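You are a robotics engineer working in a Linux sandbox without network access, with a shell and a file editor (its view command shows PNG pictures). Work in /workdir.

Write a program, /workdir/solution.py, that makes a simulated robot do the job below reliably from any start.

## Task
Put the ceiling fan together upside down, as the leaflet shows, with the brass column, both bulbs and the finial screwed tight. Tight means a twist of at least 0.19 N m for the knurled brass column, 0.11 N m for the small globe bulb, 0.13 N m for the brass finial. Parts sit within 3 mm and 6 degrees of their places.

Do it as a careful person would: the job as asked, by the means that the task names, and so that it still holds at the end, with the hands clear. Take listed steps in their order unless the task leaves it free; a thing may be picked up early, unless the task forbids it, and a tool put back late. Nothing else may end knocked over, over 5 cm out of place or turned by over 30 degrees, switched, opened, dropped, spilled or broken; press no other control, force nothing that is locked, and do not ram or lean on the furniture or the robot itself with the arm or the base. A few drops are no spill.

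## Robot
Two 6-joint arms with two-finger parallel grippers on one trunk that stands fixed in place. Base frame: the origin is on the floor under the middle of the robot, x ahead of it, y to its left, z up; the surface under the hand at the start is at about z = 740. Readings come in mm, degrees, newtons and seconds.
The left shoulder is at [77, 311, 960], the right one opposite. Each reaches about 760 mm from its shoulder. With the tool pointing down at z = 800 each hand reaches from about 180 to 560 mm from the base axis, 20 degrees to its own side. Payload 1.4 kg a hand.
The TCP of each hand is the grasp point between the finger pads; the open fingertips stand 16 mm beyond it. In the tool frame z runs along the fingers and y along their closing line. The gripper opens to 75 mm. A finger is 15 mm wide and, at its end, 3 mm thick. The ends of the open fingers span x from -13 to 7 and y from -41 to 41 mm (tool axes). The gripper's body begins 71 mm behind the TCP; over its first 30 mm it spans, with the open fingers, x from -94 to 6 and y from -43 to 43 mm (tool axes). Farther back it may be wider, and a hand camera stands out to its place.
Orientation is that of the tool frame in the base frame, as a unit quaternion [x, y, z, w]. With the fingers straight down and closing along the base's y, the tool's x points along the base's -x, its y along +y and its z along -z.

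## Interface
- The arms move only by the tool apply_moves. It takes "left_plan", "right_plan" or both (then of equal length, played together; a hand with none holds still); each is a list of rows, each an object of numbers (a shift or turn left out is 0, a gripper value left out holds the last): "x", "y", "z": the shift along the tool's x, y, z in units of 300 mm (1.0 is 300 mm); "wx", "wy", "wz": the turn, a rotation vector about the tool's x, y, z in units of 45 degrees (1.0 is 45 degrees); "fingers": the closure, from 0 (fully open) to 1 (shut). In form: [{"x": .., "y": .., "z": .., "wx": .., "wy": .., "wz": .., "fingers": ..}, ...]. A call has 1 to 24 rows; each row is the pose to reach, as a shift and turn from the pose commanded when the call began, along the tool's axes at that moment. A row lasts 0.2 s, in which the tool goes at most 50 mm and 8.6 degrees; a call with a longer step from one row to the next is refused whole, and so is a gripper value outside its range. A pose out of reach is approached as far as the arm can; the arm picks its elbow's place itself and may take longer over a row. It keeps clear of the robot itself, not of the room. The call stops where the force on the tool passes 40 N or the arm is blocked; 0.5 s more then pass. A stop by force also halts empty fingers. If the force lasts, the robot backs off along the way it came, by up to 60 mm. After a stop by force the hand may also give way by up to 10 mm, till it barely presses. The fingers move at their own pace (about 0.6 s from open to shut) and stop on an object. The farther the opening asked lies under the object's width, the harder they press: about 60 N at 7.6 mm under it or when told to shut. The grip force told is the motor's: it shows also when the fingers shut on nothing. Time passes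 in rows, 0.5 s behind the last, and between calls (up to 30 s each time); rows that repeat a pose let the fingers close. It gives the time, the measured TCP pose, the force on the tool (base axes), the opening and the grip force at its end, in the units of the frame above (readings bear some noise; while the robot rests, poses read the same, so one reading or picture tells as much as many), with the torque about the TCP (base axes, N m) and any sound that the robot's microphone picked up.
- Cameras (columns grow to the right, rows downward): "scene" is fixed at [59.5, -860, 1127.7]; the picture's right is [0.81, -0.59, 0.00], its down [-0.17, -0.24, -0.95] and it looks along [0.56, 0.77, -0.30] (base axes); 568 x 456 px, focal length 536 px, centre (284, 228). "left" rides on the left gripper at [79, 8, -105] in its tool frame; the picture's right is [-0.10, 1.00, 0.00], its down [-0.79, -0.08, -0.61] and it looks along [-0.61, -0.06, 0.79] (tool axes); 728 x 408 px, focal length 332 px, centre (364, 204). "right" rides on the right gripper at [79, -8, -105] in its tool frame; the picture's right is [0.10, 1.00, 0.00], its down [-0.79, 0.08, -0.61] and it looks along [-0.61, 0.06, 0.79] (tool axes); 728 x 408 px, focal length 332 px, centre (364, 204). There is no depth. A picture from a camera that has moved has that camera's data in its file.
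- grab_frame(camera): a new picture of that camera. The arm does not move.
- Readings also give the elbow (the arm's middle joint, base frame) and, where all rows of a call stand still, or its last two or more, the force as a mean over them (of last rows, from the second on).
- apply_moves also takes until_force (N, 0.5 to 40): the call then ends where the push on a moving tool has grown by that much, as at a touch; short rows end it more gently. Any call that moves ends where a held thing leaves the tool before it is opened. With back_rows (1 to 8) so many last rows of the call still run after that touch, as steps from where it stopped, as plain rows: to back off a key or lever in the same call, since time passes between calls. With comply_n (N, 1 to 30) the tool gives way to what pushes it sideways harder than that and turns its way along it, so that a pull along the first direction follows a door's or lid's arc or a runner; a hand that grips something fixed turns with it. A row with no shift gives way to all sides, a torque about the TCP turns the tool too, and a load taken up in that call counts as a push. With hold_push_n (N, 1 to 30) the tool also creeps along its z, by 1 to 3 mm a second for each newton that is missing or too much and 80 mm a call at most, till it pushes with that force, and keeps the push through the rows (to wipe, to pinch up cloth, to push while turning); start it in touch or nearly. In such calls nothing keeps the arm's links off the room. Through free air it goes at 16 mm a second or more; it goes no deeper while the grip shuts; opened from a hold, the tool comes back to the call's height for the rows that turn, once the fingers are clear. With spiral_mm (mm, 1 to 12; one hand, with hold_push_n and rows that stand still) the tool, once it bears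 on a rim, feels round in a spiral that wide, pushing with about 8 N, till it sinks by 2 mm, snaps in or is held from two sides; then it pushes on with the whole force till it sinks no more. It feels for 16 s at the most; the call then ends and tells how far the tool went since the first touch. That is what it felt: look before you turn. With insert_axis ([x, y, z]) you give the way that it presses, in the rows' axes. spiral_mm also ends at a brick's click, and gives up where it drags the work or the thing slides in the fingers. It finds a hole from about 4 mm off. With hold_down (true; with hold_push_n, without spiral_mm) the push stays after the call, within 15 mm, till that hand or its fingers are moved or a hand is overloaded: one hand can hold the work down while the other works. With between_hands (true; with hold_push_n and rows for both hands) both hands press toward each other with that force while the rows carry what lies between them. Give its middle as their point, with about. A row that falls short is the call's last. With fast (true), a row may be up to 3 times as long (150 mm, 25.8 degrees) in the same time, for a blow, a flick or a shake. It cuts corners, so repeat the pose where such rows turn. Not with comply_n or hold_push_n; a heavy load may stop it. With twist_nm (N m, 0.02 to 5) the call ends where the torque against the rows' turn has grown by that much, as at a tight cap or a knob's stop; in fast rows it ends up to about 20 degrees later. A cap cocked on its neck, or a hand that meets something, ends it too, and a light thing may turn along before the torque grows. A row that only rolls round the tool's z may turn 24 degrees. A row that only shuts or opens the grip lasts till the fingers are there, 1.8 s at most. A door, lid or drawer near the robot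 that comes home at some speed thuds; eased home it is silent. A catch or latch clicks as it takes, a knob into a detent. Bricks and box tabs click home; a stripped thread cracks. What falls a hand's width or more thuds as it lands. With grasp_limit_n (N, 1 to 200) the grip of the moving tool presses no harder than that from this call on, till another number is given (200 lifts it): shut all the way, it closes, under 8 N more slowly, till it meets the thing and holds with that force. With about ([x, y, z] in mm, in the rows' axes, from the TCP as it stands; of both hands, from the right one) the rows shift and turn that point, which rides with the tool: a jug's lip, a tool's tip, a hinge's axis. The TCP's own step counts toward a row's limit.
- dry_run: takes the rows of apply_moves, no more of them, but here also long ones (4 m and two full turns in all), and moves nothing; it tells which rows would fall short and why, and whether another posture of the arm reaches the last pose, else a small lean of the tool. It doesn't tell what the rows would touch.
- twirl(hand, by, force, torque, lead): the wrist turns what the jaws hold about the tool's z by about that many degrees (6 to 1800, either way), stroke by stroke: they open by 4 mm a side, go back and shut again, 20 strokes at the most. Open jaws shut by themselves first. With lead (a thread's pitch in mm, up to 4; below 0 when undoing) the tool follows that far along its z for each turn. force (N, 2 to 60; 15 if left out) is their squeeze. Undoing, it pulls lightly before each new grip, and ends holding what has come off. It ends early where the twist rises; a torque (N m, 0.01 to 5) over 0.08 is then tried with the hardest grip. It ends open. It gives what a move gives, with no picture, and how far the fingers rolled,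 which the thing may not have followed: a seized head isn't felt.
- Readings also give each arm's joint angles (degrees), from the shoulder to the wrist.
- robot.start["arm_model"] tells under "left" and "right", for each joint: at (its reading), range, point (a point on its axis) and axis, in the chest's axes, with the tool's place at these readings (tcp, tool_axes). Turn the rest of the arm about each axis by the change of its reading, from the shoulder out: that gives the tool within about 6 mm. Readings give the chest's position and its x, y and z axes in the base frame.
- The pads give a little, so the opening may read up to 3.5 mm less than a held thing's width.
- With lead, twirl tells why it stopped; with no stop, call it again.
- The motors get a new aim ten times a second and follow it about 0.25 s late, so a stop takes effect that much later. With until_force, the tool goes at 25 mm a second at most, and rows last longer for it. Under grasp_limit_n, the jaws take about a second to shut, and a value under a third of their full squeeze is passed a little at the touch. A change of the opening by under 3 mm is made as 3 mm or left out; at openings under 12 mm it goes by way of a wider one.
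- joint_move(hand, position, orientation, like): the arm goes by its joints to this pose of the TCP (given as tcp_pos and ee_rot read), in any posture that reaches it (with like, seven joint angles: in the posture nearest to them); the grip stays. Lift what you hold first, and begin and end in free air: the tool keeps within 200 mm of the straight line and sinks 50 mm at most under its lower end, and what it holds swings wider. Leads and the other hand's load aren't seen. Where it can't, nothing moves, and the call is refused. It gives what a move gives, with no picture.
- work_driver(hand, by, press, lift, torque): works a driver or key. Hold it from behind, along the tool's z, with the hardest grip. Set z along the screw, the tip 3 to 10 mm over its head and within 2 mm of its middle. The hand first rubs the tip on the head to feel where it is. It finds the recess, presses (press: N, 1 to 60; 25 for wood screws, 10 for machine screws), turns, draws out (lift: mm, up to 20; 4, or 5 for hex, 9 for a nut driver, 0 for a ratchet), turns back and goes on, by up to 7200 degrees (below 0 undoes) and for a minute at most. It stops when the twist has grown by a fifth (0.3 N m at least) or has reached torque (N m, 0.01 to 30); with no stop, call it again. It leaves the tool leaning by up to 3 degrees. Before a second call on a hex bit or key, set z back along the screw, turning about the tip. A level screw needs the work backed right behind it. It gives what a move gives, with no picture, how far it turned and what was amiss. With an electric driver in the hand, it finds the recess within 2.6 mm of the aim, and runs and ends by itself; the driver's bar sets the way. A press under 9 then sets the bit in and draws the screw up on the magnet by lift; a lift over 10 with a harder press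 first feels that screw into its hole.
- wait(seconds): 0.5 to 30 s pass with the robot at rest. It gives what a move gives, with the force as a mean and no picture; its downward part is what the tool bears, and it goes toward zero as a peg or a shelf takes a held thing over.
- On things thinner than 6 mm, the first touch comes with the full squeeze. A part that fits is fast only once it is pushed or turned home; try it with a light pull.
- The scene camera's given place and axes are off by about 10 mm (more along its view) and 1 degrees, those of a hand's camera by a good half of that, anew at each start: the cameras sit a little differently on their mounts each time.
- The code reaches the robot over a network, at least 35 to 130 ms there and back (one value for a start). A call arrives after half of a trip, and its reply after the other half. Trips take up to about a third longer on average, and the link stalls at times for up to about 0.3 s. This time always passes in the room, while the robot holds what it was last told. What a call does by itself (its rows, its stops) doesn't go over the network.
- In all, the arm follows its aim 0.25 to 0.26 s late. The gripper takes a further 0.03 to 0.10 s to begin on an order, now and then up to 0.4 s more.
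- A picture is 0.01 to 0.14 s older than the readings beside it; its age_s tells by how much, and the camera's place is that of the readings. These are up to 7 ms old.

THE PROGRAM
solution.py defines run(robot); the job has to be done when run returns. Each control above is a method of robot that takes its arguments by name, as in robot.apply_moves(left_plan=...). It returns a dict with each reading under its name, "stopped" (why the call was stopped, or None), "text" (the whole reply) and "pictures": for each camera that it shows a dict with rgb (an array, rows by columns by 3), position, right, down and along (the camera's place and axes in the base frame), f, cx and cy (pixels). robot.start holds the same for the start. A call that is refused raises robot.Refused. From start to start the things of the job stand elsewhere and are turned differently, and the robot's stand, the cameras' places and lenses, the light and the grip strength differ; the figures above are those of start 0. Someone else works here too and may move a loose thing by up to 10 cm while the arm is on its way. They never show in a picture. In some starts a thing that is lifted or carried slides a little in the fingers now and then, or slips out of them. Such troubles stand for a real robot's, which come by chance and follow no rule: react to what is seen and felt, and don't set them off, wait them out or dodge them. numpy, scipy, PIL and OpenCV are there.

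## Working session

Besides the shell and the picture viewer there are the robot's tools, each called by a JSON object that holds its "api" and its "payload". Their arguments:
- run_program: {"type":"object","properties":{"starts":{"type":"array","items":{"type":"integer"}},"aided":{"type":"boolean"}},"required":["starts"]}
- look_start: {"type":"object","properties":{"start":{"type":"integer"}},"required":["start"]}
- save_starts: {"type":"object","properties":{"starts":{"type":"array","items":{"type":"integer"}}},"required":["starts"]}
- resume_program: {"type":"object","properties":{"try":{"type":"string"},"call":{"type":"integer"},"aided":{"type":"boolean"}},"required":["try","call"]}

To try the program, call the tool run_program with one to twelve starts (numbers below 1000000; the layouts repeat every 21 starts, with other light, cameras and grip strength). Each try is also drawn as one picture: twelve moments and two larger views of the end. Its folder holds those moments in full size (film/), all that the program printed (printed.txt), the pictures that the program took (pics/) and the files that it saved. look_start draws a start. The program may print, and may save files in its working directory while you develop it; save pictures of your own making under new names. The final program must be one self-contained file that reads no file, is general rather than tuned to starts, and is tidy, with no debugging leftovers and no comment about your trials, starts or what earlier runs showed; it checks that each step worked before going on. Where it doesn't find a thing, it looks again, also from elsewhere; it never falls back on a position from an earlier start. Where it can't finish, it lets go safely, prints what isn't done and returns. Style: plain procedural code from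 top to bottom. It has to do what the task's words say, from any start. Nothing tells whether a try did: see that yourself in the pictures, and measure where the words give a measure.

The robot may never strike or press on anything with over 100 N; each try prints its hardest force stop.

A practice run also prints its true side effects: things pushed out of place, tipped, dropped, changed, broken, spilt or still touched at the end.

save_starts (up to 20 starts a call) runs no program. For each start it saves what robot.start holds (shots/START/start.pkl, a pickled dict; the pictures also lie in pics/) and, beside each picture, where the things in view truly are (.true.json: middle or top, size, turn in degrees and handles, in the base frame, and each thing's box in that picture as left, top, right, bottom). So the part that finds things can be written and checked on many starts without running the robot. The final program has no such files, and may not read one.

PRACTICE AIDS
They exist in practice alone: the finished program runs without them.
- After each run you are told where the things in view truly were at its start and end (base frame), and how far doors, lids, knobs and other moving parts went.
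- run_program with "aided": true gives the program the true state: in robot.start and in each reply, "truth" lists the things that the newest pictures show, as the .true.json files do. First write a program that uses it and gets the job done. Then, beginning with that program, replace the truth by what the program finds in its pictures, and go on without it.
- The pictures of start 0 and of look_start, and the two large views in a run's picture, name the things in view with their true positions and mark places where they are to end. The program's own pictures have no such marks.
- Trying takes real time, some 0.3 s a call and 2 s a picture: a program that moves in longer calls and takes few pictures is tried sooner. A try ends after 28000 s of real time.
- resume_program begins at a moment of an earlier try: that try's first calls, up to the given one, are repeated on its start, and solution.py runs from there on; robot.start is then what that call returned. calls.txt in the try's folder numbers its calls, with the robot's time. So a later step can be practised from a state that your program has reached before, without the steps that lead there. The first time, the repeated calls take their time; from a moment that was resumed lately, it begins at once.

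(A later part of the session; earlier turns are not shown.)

{"api": "run_program", "payload": {"starts": [1,2,3,4]}}

```text
start 1: the program ran to its end; ended at 40 s after 42 calls; force stops 0; side effects: none; picture: runs/006_start1/film.png
truly, at the start (base frame, mm): ceiling fan motor middle [563.0, -44.0, 835.0], turned -90.0 degrees; fan paddle middle [507.0, 406.0, 764.0], turned 0.0 degrees; fan paddle middle [506.0, 281.0, 764.0], turned 0.0 degrees; fan paddle middle [504.0, -369.0, 764.0], turned 0.0 degrees; fan paddle middle [503.0, -494.0, 764.0], turned 0.0 degrees; hub cover middle [564.0, 141.0, 766.0], turned -90.0 degrees; lamp pan middle [740.0, 345.0, 762.0], turned -90.0 degrees; amber lamp shade middle [737.0, -435.0, 801.0], turned -90.0 degrees; thick black washer middle [419.0, -101.0, 753.0], turned -64.0 degrees; knurled brass column middle [393.0, 2.0, 799.0], turned -90.0 degrees; small globe bulb middle [433.0, -263.0, 761.0], turned 77.0 degrees; small globe bulb middle [659.0, -174.0, 761.0], turned 89.0 degrees; brass finial middle [431.0, -178.0, 761.0], turned 91.0 degrees; tan felt board middle [583.0, -44.0, 756.0], turned -90.0 degrees
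truly, at the end (base frame, mm): ceiling fan motor middle [563.0, -44.0, 835.0], turned -90.0 degrees; fan paddle middle [507.0, 406.0, 764.0], turned 0.0 degrees; fan paddle middle [506.0, 281.0, 764.0], turned 0.0 degrees; fan paddle middle [504.0, -369.0, 764.0], turned 0.0 degrees; fan paddle middle [503.0, -494.0, 764.0], turned 0.0 degrees; hub cover middle [564.0, 141.0, 766.0], turned -90.0 degrees; lamp pan middle [740.0, 345.0, 762.0], turned -90.0 degrees; amber lamp shade middle [737.0, -435.0, 801.0], turned -90.0 degrees; thick black washer middle [419.0, -101.0, 753.0], turned -64.0 degrees; knurled brass column middle [393.0, 2.0, 799.0], turned -90.0 degrees; small globe bulb middle [433.0, -263.0, 761.0], turned 77.0 degrees; small globe bulb middle [659.0, -174.0, 761.0], turned 89.0 degrees; brass finial middle [431.0, -178.0, 761.0], turned 91.0 degrees; tan felt board middle [583.0, -44.0, 756.0], turned -90.0 degrees
 -0.05] fk [0.3 0.  0.1]
[2, 0, 0] t 24.9 dp [-1.9  2.1  1.1] dr [-0.   0.4 -0.4] dq [ 0.5 -0.3 -0.1  0.7  0.9  0.6] F [0.2, 1.1, 0.4] [0.01, 0.01, -0.04] fk [-0.  -0.6 -0.5]
[2, 0, 0] t 25.8 dp [-3.6  1.1  0.7] dr [-0.   0.4 -0.4] dq [ 0.6 -0.7  0.2  0.7  0.9  0.6] F [-0.6, 0.7, 1.7] [-0.03, 0.05, -0.05] fk [0.3 0.1 0.6]
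[2, 0, 0] t 26.7 dp [-5.5  0.9  0.6] dr [-0.   0.4 -0.4] dq [ 0.6 -1.1  0.6  0.6  1.   0.6] F [-1.1, -0.4, -0.9] [0.01, 0.07, -0.04] fk [ 0.5 -0.5  0.7]
[2, 0, 0] t 27.6 dp [-7.  -0.2 -2.8] dr [-0.2  0.8 -0.6] dq [ 0.6 -0.9  1.1  0.6  1.   0.7] F [-2.6, 0.4, 0.1] [-0.02, 0.03, -0.07] fk [ 0.   0.1 -0.3]
[-2, 0, 0] t 28.4 dp [-4.9 -0.2 -2.7] dr [-0.2  0.6 -0.5] dq [ 0.5 -0.6  0.6  0.6  0.9  0.6] F [-1.5, -0.5, -0.5] [-0.01, 0.02, -0.03] fk [-0.   0.1  0.3]
[-2, 0, 0] t 29.2 dp [-2.9 -0.2 -2.5] dr [-0.1  0.7 -0.6] dq [ 0.4 -0.2  0.2  0.7  0.8  0.5] F [-0.5, 0.1, 0.5] [0.01, 0.03, 0.0] fk [-0.   0.1  0.1]
[-2, 0, 0] t 30.1 dp [-0.9 -0.2 -2.5] dr [-0.1  0.7 -0.6] dq [ 0.1  0.2 -0.2  0.7  0.7  0.5] F [-0.1, 1.1, 0.6] [-0.02, 0.08, -0.02] fk [ 0.2 -0.6  0.1]
[-2, 0, 0] t 31.0 dp [ 1.  -0.2 -2.4] dr [-0.1  0.7 -0.6] dq [ 0.1  0.6 -0.6  0.7  0.6  0.4] F [-0.1, 0.5, 0.5] [0.0, 0.03, -0.04] fk [ 0.1  0.1 -0. ]
[50, 0, 0] t 32.3 dp [-4.1  1.3  1.9] dr [ 0.3 -0.5 -0.7] dq [ 0.6 -1.1  1.4 -1.   1.2  0.7] F [-2.3, -1.8, 0.1] [0.02, -0.02, -0.01] fk [-0.2 -0.3 -0.1]
[0, 0, 0] t 33.2 dp [-4.   1.6  2. ] dr [ 0.2 -0.5 -0.6] dq [ 0.6 -1.   1.4 -1.   1.   0.6] F [-2.6, -0.2, -0.3] [0.01, -0.04, -0.06] fk [-0.5 -0.2 -1. ]
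[0, 0, -50] t 34.4 dp [-1.2  1.6  5.5] dr [-0.1  0.5 -0.6] dq [ 0.4 -0.8 -0.7  2.   0.9  0.5] F [0.3, 0.9, 0.9] [-0.03, 0.03, -0.03] fk [-0.1 -0.7 -0.5]
[0, 0, 0] t 35.3 dp [1.9 2.6 9. ] dr [ 0.2 -0.6 -0.7] dq [ 0.4 -0.8 -0.7  0.8  0.9  0.5] F [-0.4, 0.4, 0.4] [-0.04, -0.02, 0.0] fk [-0.  -0.8 -0.1]
[0, 50, 0] t 36.5 dp [-4.3 -1.8  1.1] dr [ 0.  -0.2  1.3] dq [-0.4 -1.   1.6 -0.7 -1.3 -0.8] F [-1.8, -1.4, 0.8] [-0.03, 0.0, 0.02] fk [-0.5 -0.4 -0.9]
[0, 0, 0] t 37.4 dp [-4.  -3.   0.8] dr [-0.1 -0.3  0.5] dq [-0.4 -1.   1.5 -0.7 -0.7 -0.6] F [-1.9, -1.8, 0.6] [-0.05, 0.05, 0.02] fk [ 0.3 -0.4  0.1]
[0, 0, 50] t 38.7 dp [  0.7  -1.2 -12.1] dr [-0.2  0.1  0.5] dq [-0.4  1.2  1.4 -2.5 -0.7 -0.6] F [-0.6, -0.5, -1.5] [0.04, 0.01, 0.05] fk [ 0.2 -0.2  0.1]
[0, 0, 0] t 39.5 dp [ -2.1  -2.4 -15.5] dr [-0.6  1.1  0.5] dq [-0.4  1.2  1.4 -1.4 -0.7 -0.5] F [-0.2, -0.4, -2.0] [0.03, -0.04, 0.03] fk [ 0.1 -0.2 -0. ]
85.98772478103638 1798449050.6251535

start 2: the program ran to its end; ended at 37 s after 42 calls; force stops 0; side effects: none; picture: runs/006_start2/film.png
truly, at the start (base frame, mm): ceiling fan motor middle [565.0, -50.0, 835.0], turned -90.0 degrees; fan paddle middle [507.0, 400.0, 764.0], turned 0.0 degrees; fan paddle middle [507.0, 275.0, 764.0], turned 0.0 degrees; fan paddle middle [507.0, -375.0, 764.0], turned 0.0 degrees; fan paddle middle [507.0, -500.0, 764.0], turned 0.0 degrees; hub cover middle [565.0, 135.0, 766.0], turned -90.0 degrees; lamp pan middle [743.0, 397.0, 762.0], turned 91.0 degrees; amber lamp shade middle [779.0, -489.0, 801.0], turned -101.0 degrees; thick black washer middle [345.0, -117.0, 753.0], turned -81.0 degrees; knurled brass column middle [395.0, -5.0, 799.0], turned -90.0 degrees; small globe bulb middle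 [481.0, -172.0, 761.0], turned 9.0 degrees; small globe bulb middle [729.0, -37.0, 761.0], turned 50.0 degrees; brass finial middle [539.0, -167.0, 761.0], turned 86.0 degrees; tan felt board middle [585.0, -50.0, 756.0], turned -90.0 degrees
truly, at the end (base frame, mm): ceiling fan motor middle [565.0, -50.0, 835.0], turned -90.0 degrees; fan paddle middle [507.0, 400.0, 764.0], turned 0.0 degrees; fan paddle middle [507.0, 275.0, 764.0], turned 0.0 degrees; fan paddle middle [507.0, -375.0, 764.0], turned 0.0 degrees; fan paddle middle [507.0, -500.0, 764.0], turned 0.0 degrees; hub cover middle [565.0, 135.0, 766.0], turned -90.0 degrees; lamp pan middle [743.0, 397.0, 762.0], turned 91.0 degrees; amber lamp shade middle [779.0, -489.0, 801.0], turned -101.0 degrees; thick black washer middle [345.0, -117.0, 753.0], turned -81.0 degrees; knurled brass column middle [395.0, -5.0, 799.0], turned -90.0 degrees; small globe bulb middle [481.0, -172.0, 761.0], turned 9.0 degrees; small globe bulb middle [729.0, -37.0, 761.0], turned 50.0 degrees; brass finial middle [539.0, -167.0, 761.0], turned 86.0 degrees; tan felt board middle [585.0, -50.0, 756.0], turned -90.0 degrees
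0, 0.02, -0.02] fk [-0.1 -0.  -0.2]
[2, 0, 0] t 23.6 dp [-1.5  2.4  2.5] dr [ 0.   0.3 -0.6] dq [ 0.7 -0.4 -0.5  1.1  1.   0.7] F [-0.1, 1.8, 1.0] [0.0, 0.05, -0.03] fk [-0.3  0.3 -0.1]
[2, 0, 0] t 24.4 dp [-3.4  2.1  2.4] dr [-0.1  0.3 -0.6] dq [ 0.7 -0.7 -0.1  1.1  1.1  0.8] F [-0.7, 0.3, 0.8] [-0.04, 0.05, -0.02] fk [ 0.3 -0.  -0. ]
[2, 0, 0] t 25.2 dp [-4.7  0.9  1.9] dr [-0.   0.4 -0.7] dq [ 0.6 -0.9  0.3  1.1  1.1  0.8] F [-0.7, 0.3, -0.5] [-0.01, 0.01, 0.02] fk [-0.  -0.  -0.3]
[2, 0, 0] t 26.0 dp [-6.6 -0.4 -1.3] dr [-0.1  0.8 -0.7] dq [ 0.6 -0.9  0.7  1.   1.1  0.8] F [-1.5, -0.1, 0.5] [0.02, 0.04, -0.01] fk [ 0.3 -0.  -0.1]
[-2, 0, 0] t 26.8 dp [-4.5 -0.3 -1.3] dr [-0.1  0.8 -0.7] dq [ 0.4 -0.5  0.3  1.1  0.9  0.6] F [-1.0, -0.1, 0.4] [-0.02, -0.01, -0.01] fk [ 0.1  0.1 -0.1]
[-2, 0, 0] t 27.6 dp [-2.6 -0.3 -1.2] dr [-0.1  0.8 -0.7] dq [ 0.3 -0.2 -0.1  1.1  0.8  0.6] F [0.3, -0.1, 0.5] [-0.02, 0.04, -0.02] fk [ 0.2  0.1 -0.2]
[-2, 0, 0] t 28.4 dp [-0.7 -0.3 -1.2] dr [-0.1  0.8 -0.7] dq [ 0.2  0.2 -0.6  1.1  0.7  0.5] F [1.2, 0.9, 0.1] [0.02, 0.02, 0.01] fk [0.3 0.1 0.6]
[-2, 0, 0] t 29.2 dp [ 1.2 -0.3 -1.3] dr [-0.1  0.8 -0.7] dq [ 0.1  0.5 -0.9  1.2  0.6  0.4] F [2.3, 0.7, 0.8] [-0.01, 0.05, -0.03] fk [-0.  -0.1 -0. ]
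[50, 0, 0] t 30.4 dp [-3.6  0.1  0.3] dr [ 0.1  0.  -0.9] dq [ 0.5 -0.7  0.9 -0.2  1.2  0.8] F [-2.1, 0.4, -0.3] [0.0, 0.04, -0.05] fk [ 0.   0.2 -0.2]
[0, 0, 0] t 31.2 dp [-3.7  0.8 -0.2] dr [ 0.2  0.1 -0.6] dq [ 0.5 -0.6  0.8 -0.2  0.8  0.7] F [-2.0, -0.3, -1.2] [0.01, -0.01, -0.04] fk [0.2 0.6 0.2]
[0, 0, -50] t 32.5 dp [-2.   1.5  6.1] dr [-0.1  0.8 -0.5] dq [ 0.5 -1.  -1.   2.8  0.8  0.7] F [0.1, 0.8, -0.1] [0.02, 0.02, -0.05] fk [0.  0.4 0.2]
[0, 0, 0] t 33.3 dp [ 1.1  2.6 10. ] dr [ 0.4 -0.4 -0.7] dq [ 0.5 -1.  -1.   1.5  0.8  0.7] F [-0.8, 0.2, 1.2] [0.02, 0.01, -0.06] fk [0.4 0.4 0.6]
[0, 50, 0] t 34.5 dp [-4.9 -2.7  0.7] dr [-0.1  0.3  1.4] dq [-0.5 -1.1  1.1  0.1 -1.6 -0.9] F [-3.1, -1.5, -0.2] [-0.07, 0.01, 0.05] fk [0.5 0.2 0.7]
[0, 0, 0] t 35.3 dp [-4.4 -3.8  0.6] dr [-0.3  0.2  0.7] dq [-0.5 -1.   1.1  0.1 -1.  -0.7] F [-1.5, -1.2, 0.6] [-0.02, 0.0, 0.02] fk [ 0.5 -0.3 -0.1]
[0, 0, 50] t 36.5 dp [  0.9  -2.1 -12.8] dr [-0.1  0.1  0.7] dq [-0.5  1.2  1.4 -2.5 -1.  -0.7] F [0.2, -0.2, -0.1] [-0.05, 0.0, 0.04] fk [-0.1  0.1  0.3]
[0, 0, 0] t 37.3 dp [ -2.2  -3.3 -15.9] dr [-0.6  1.2  0.8] dq [-0.5  1.2  1.4 -1.3 -1.  -0.7] F [-0.1, -0.8, -1.6] [-0.03, -0.06, 0.02] fk [-0.1 -0.  -0.5]
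83.42467737197876 1798449050.403654

start 3: the program ran to its end; ended at 37 s after 42 calls; force stops 0; side effects: none; picture: runs/006_start3/film.png
truly, at the start (base frame, mm): ceiling fan motor middle [543.0, -52.0, 835.0], turned 18.0 degrees; fan paddle middle [504.0, 404.0, 764.0], turned 1.0 degrees; fan paddle middle [506.0, 279.0, 764.0], turned 1.0 degrees; fan paddle middle [516.0, -370.0, 764.0], turned 1.0 degrees; fan paddle middle [518.0, -495.0, 764.0], turned 1.0 degrees; hub cover middle [566.0, 140.0, 766.0], turned -89.0 degrees; lamp pan middle [738.0, 348.0, 762.0], turned -89.0 degrees; amber lamp shade middle [750.0, -432.0, 801.0], turned -89.0 degrees; thick black washer middle [361.0, -54.0, 753.0], turned -76.0 degrees; knurled brass column middle [398.0, -2.0, 799.0], turned -89.0 degrees; small globe bulb middle [434.0, -298.0, 761.0], turned -174.0 degrees; small globe bulb middle [642.0, -210.0, 761.0], turned 103.0 degrees; brass finial middle [521.0, -272.0, 761.0], turned -167.0 degrees
truly, at the end (base frame, mm): ceiling fan motor middle [543.0, -52.0, 835.0], turned 18.0 degrees; fan paddle middle [504.0, 404.0, 764.0], turned 1.0 degrees; fan paddle middle [506.0, 279.0, 764.0], turned 1.0 degrees; fan paddle middle [516.0, -370.0, 764.0], turned 1.0 degrees; fan paddle middle [518.0, -495.0, 764.0], turned 1.0 degrees; hub cover middle [566.0, 140.0, 766.0], turned -89.0 degrees; lamp pan middle [738.0, 348.0, 762.0], turned -89.0 degrees; amber lamp shade middle [750.0, -432.0, 801.0], turned -89.0 degrees; thick black washer middle [361.0, -54.0, 753.0], turned -76.0 degrees; knurled brass column middle [398.0, -2.0, 799.0], turned -89.0 degrees; small globe bulb middle [434.0, -298.0, 761.0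], turned -174.0 degrees; small globe bulb middle [642.0, -210.0, 761.0], turned 103.0 degrees; brass finial middle [521.0, -272.0, 761.0], turned -167.0 degrees; tan felt board middle [589.0, -44.0, 756.0], turned -89.0 degrees; ceiling fan leaflet middle [968.0, -122.0, 873.0], turned -89.0 degrees
-0.03] fk [-0.4 -0.2 -0.3]
[2, 0, 0] t 23.4 dp [-1.9  2.2  1.5] dr [-0.2  0.4  0.3] dq [ 0.5 -0.3 -0.3  0.9  0.3  0. ] F [0.3, 0.2, 0.9] [-0.01, 0.06, 0.01] fk [ 0.   0.1 -0.1]
[2, 0, 0] t 24.2 dp [-3.5  1.3  1.1] dr [-0.2  0.3  0. ] dq [ 0.4 -0.7  0.1  0.9  0.3  0.1] F [-0.9, -0.2, 0.1] [-0.01, 0.03, -0.04] fk [ 0.  -0.2  0.3]
[2, 0, 0] t 25.0 dp [-5.  -0.3  1. ] dr [-0.3  0.3 -0.1] dq [ 0.3 -1.1  0.6  0.8  0.4  0.1] F [-1.8, 0.0, 0.8] [-0.01, 0.05, -0.03] fk [ 0.1 -0.1  0.4]
[2, 0, 0] t 25.8 dp [-7.  -0.5 -2.5] dr [-0.4  0.7 -0.2] dq [ 0.4 -1.   1.   0.8  0.5  0.2] F [-1.5, -0.6, -1.0] [-0.04, 0.02, -0.01] fk [-0.   0.1  0.2]
[-2, 0, 0] t 26.5 dp [-4.9 -0.5 -2.4] dr [-0.4  0.7 -0.2] dq [ 0.3 -0.6  0.6  0.8  0.4  0.1] F [-1.2, 0.3, -0.1] [-0.03, 0.01, -0.03] fk [-0.1  0.1  0.1]
[-2, 0, 0] t 27.3 dp [-2.9 -0.5 -2.1] dr [-0.4  0.7 -0.2] dq [ 0.2 -0.2  0.1  0.8  0.3  0.1] F [-0.4, -0.8, 0.3] [0.0, 0.03, 0.0] fk [-0.1  0.1 -0.2]
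[-2, 0, 0] t 28.1 dp [-1.  -0.4 -2. ] dr [-0.4  0.7 -0.2] dq [ 0.1  0.2 -0.3  0.9  0.2  0. ] F [0.8, 0.4, 1.4] [-0.05, 0.01, -0.01] fk [-0.   0.  -0.3]
[-2, 0, 0] t 28.9 dp [ 1.   0.  -2.1] dr [-0.4  0.7 -0.2] dq [-0.   0.5 -0.7  0.9  0.1 -0.1] F [2.1, 0.3, 1.0] [-0.05, 0.03, -0.01] fk [-0.  -0.4  0.5]
[50, 0, 0] t 30.1 dp [-2.9  0.1  4.5] dr [ 0.6 -0.8 -0.7] dq [ 0.2 -1.2  1.4 -1.1  0.6  0.7] F [-2.6, -1.1, 0.1] [0.05, -0.04, -0.04] fk [-0.4 -0.4 -0.7]
[0, 0, 0] t 30.9 dp [-3.   0.6  4.5] dr [ 0.7 -0.9 -0.4] dq [ 0.2 -1.2  1.3 -1.1  0.4  0.6] F [-2.5, -1.0, -0.3] [0.03, -0.02, -0.05] fk [ 0.  -0.2 -0. ]
[0, 0, -50] t 32.1 dp [-2.5  0.7  5.8] dr [ 0.1  0.8 -0.4] dq [ 0.2 -1.2 -0.6  2.6  0.3  0.6] F [0.9, 1.1, 0.3] [-0.01, -0.02, 0.01] fk [-0.4 -0.  -0.2]
[0, 0, 0] t 32.9 dp [0.7 1.5 9.5] dr [ 0.4 -0.2 -0.4] dq [ 0.1 -1.2 -0.6  1.4  0.3  0.6] F [0.5, 1.4, 0.2] [-0.03, 0.02, -0.02] fk [-0.1 -0.6 -0. ]
[0, 50, 0] t 34.1 dp [-6.2 -1.   2.8] dr [-0.  -0.1  1.5] dq [-0.2 -1.5  1.5 -0.1 -1.5 -0.9] F [-2.0, -1.0, 0.9] [0.02, 0.02, 0.01] fk [0.1 0.  0.4]
[0, 0, 0] t 34.9 dp [-5.4 -2.3  2.9] dr [-0.1 -0.2  0.8] dq [-0.2 -1.4  1.5 -0.1 -0.8 -0.7] F [-1.6, -1.8, 0.5] [-0.05, 0.01, 0.02] fk [-0.1 -0.5 -0.5]
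[0, 0, 50] t 36.0 dp [  1.    0.  -13.4] dr [-0.3  0.3  0.7] dq [-0.2  1.5  1.1 -2.2 -0.8 -0.7] F [-0.1, -0.4, -0.2] [-0.02, -0.02, 0.05] fk [-0.3 -0.   0. ]
[0, 0, 0] t 36.8 dp [ -1.7  -1.2 -16.2] dr [-0.7  1.2  0.7] dq [-0.2  1.5  1.  -1.1 -0.8 -0.7] F [-0.2, 0.5, -1.6] [0.0, -0.05, 0.06] fk [0.  0.1 0. ]
84.14147448539734 1798449049.4322534

start 4: the program ran to its end; ended at 39 s after 42 calls; force stops 0; side effects: none; picture: runs/006_start4/film.png
truly, at the start (base frame, mm): ceiling fan motor middle [565.0, -50.0, 835.0], turned -90.0 degrees; fan paddle middle [533.0, 498.0, 753.0], turned -7.0 degrees; fan paddle middle [507.0, 275.0, 764.0], turned 0.0 degrees; fan paddle middle [507.0, -375.0, 764.0], turned 0.0 degrees; fan paddle middle [507.0, -500.0, 764.0], turned 0.0 degrees; hub cover middle [565.0, 135.0, 766.0], turned -90.0 degrees; lamp pan middle [740.0, 340.0, 762.0], turned -90.0 degrees; amber lamp shade middle [743.0, -467.0, 801.0], turned -99.0 degrees; thick black washer middle [429.0, 64.0, 753.0], turned -18.0 degrees; knurled brass column middle [395.0, -5.0, 799.0], turned -90.0 degrees; small globe bulb middle [441.0, -207.0, 761.0], turned 126.0 degrees; small globe bulb middle [787.0, -271.0, 761.0], turned 21.0 degrees; brass finial middle [358.0, -269.0, 761.0], turned -129.0 degrees
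truly, at the end (base frame, mm): ceiling fan motor middle [565.0, -50.0, 835.0], turned -90.0 degrees; fan paddle middle [533.0, 498.0, 753.0], turned -7.0 degrees; fan paddle middle [507.0, 275.0, 764.0], turned 0.0 degrees; fan paddle middle [507.0, -375.0, 764.0], turned 0.0 degrees; fan paddle middle [507.0, -500.0, 764.0], turned 0.0 degrees; hub cover middle [565.0, 135.0, 766.0], turned -90.0 degrees; lamp pan middle [740.0, 340.0, 762.0], turned -90.0 degrees; amber lamp shade middle [743.0, -467.0, 801.0], turned -99.0 degrees; thick black washer middle [429.0, 64.0, 753.0], turned -18.0 degrees; knurled brass column middle [395.0, -5.0, 799.0], turned -90.0 degrees; small globe bulb middle [441.0, -207.0, 761.0], turned 126.0 degrees; small globe bulb middle [787.0, -271.0, 761.0], turned 21.0 degrees; brass finial middle [358.0, -269.0, 761.0], turned -129.0 degrees; tan felt board middle [585.0, -50.0, 756.0], turned -90.0 degrees
5, -0.01] fk [ 0.1 -0.2  0.2]
[2, 0, 0] t 24.7 dp [-2.5  2.9  0.5] dr [-0.3  0.4  0.2] dq [ 0.6 -0.2 -0.4  1.1  0.3  0.1] F [1.2, 1.1, 0.5] [-0.03, 0.01, -0.01] fk [0.1 0.3 0.2]
[2, 0, 0] t 25.5 dp [-3.8  1.4  0.3] dr [-0.3  0.4 -0. ] dq [ 0.5 -0.6  0.1  1.   0.4  0.2] F [-1.0, 0.3, -0.6] [0.0, -0.01, -0.04] fk [-0.1  0.3  0.4]
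[2, 0, 0] t 26.4 dp [-5.6  1.1  0.2] dr [-0.3  0.4 -0. ] dq [ 0.5 -0.9  0.5  1.   0.5  0.2] F [-0.8, -0.3, 0.3] [-0.04, 0.0, -0.03] fk [-0.  -0.1 -0.3]
[2, 0, 0] t 27.2 dp [-7.2  0.6 -1.1] dr [-0.3  0.7 -0. ] dq [ 0.5 -1.1  0.9  1.   0.6  0.3] F [-2.0, -0.4, -0.4] [-0.02, 0.05, -0.03] fk [-0.2 -0.4 -0.5]
[-2, 0, 0] t 28.1 dp [-5.3  0.6 -2.2] dr [-0.3  0.7 -0. ] dq [ 0.4 -0.6  0.5  1.   0.5  0.2] F [-1.2, -0.1, 0.5] [0.0, 0.0, -0.02] fk [-0.1 -0.4 -0.1]
[-2, 0, 0] t 29.0 dp [-3.3  0.5 -2. ] dr [-0.3  0.7 -0. ] dq [ 0.3 -0.2  0.1  1.   0.4  0.2] F [-0.2, 1.0, -0.3] [0.01, 0.02, -0.02] fk [-0.1 -0.3 -0.3]
[-2, 0, 0] t 29.8 dp [-1.3  0.6 -1.9] dr [-0.3  0.7 -0. ] dq [ 0.2  0.1 -0.4  1.1  0.3  0.1] F [0.9, 0.7, 0.2] [-0.04, -0.01, 0.04] fk [-0.1 -0.4  0.3]
[-2, 0, 0] t 30.7 dp [ 0.6  0.5 -1.9] dr [-0.3  0.7 -0. ] dq [ 0.1  0.5 -0.8  1.1  0.2  0. ] F [1.8, 0.7, 0.9] [0.03, 0.03, -0.03] fk [-0.  -0.3  0.3]
[50, 0, 0] t 31.9 dp [-2.5  3.5  3.5] dr [ 0.4 -0.7 -0.4] dq [ 0.8 -0.8  0.8 -0.7  0.9  0.7] F [-1.9, 0.2, 0.0] [0.02, -0.01, -0.03] fk [-0.4  0.1 -0.1]
[0, 0, 0] t 32.8 dp [-2.4  3.7  3.4] dr [ 0.4 -0.6 -0.4] dq [ 0.7 -0.7  0.7 -0.7  0.8  0.7] F [-2.8, 0.0, 0.3] [0.01, -0.01, -0.03] fk [ 0.1 -0.5 -0.1]
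[0, 0, -50] t 34.0 dp [-0.8  3.1  5.3] dr [-0.1  0.9 -0.4] dq [ 0.6 -0.7 -1.3  2.7  0.6  0.6] F [0.2, 1.0, 0.6] [-0.02, 0.03, -0.06] fk [-0.2  0.2  0.2]
[0, 0, 0] t 34.9 dp [2.5 4.  9. ] dr [ 0.3 -0.3 -0.3] dq [ 0.6 -0.7 -1.3  1.5  0.6  0.6] F [-0.8, 0.0, 1.2] [0.01, 0.03, -0.01] fk [-0.3  0.3  0.4]
[0, 50, 0] t 36.1 dp [-2.3 -0.3  5.6] dr [ 0.2 -0.4  1.4] dq [-0.3 -1.3  0.6  0.1 -1.5 -0.8] F [-1.6, -1.8, 0.7] [-0.03, -0.01, 0.02] fk [-0.1  0.3  0.5]
[0, 0, 0] t 37.0 dp [-1.7 -1.5  5.2] dr [ 0.1 -0.4  0.8] dq [-0.3 -1.2  0.6  0.1 -1.  -0.6] F [-1.7, -1.3, 1.0] [0.02, -0.03, 0.04] fk [-0.3  0.2  0.1]
[0, 0, 50] t 38.2 dp [  0.7  -0.6 -10.7] dr [-0.2  0.1  0.6] dq [-0.3  1.2  1.  -2.1 -0.9 -0.6] F [0.6, -0.4, -0.3] [0.01, -0.01, 0.03] fk [ 0.1  0.2 -0.1]
[0, 0, 0] t 39.0 dp [ -1.6  -1.8 -13.3] dr [-0.4  1.   0.7] dq [-0.3  1.1  0.9 -1.  -0.9 -0.6] F [-1.1, -0.4, -1.5] [0.01, -0.02, 0.03] fk [0.1 0.4 0.5]
89.3775041103363 1798449050.6981692
```

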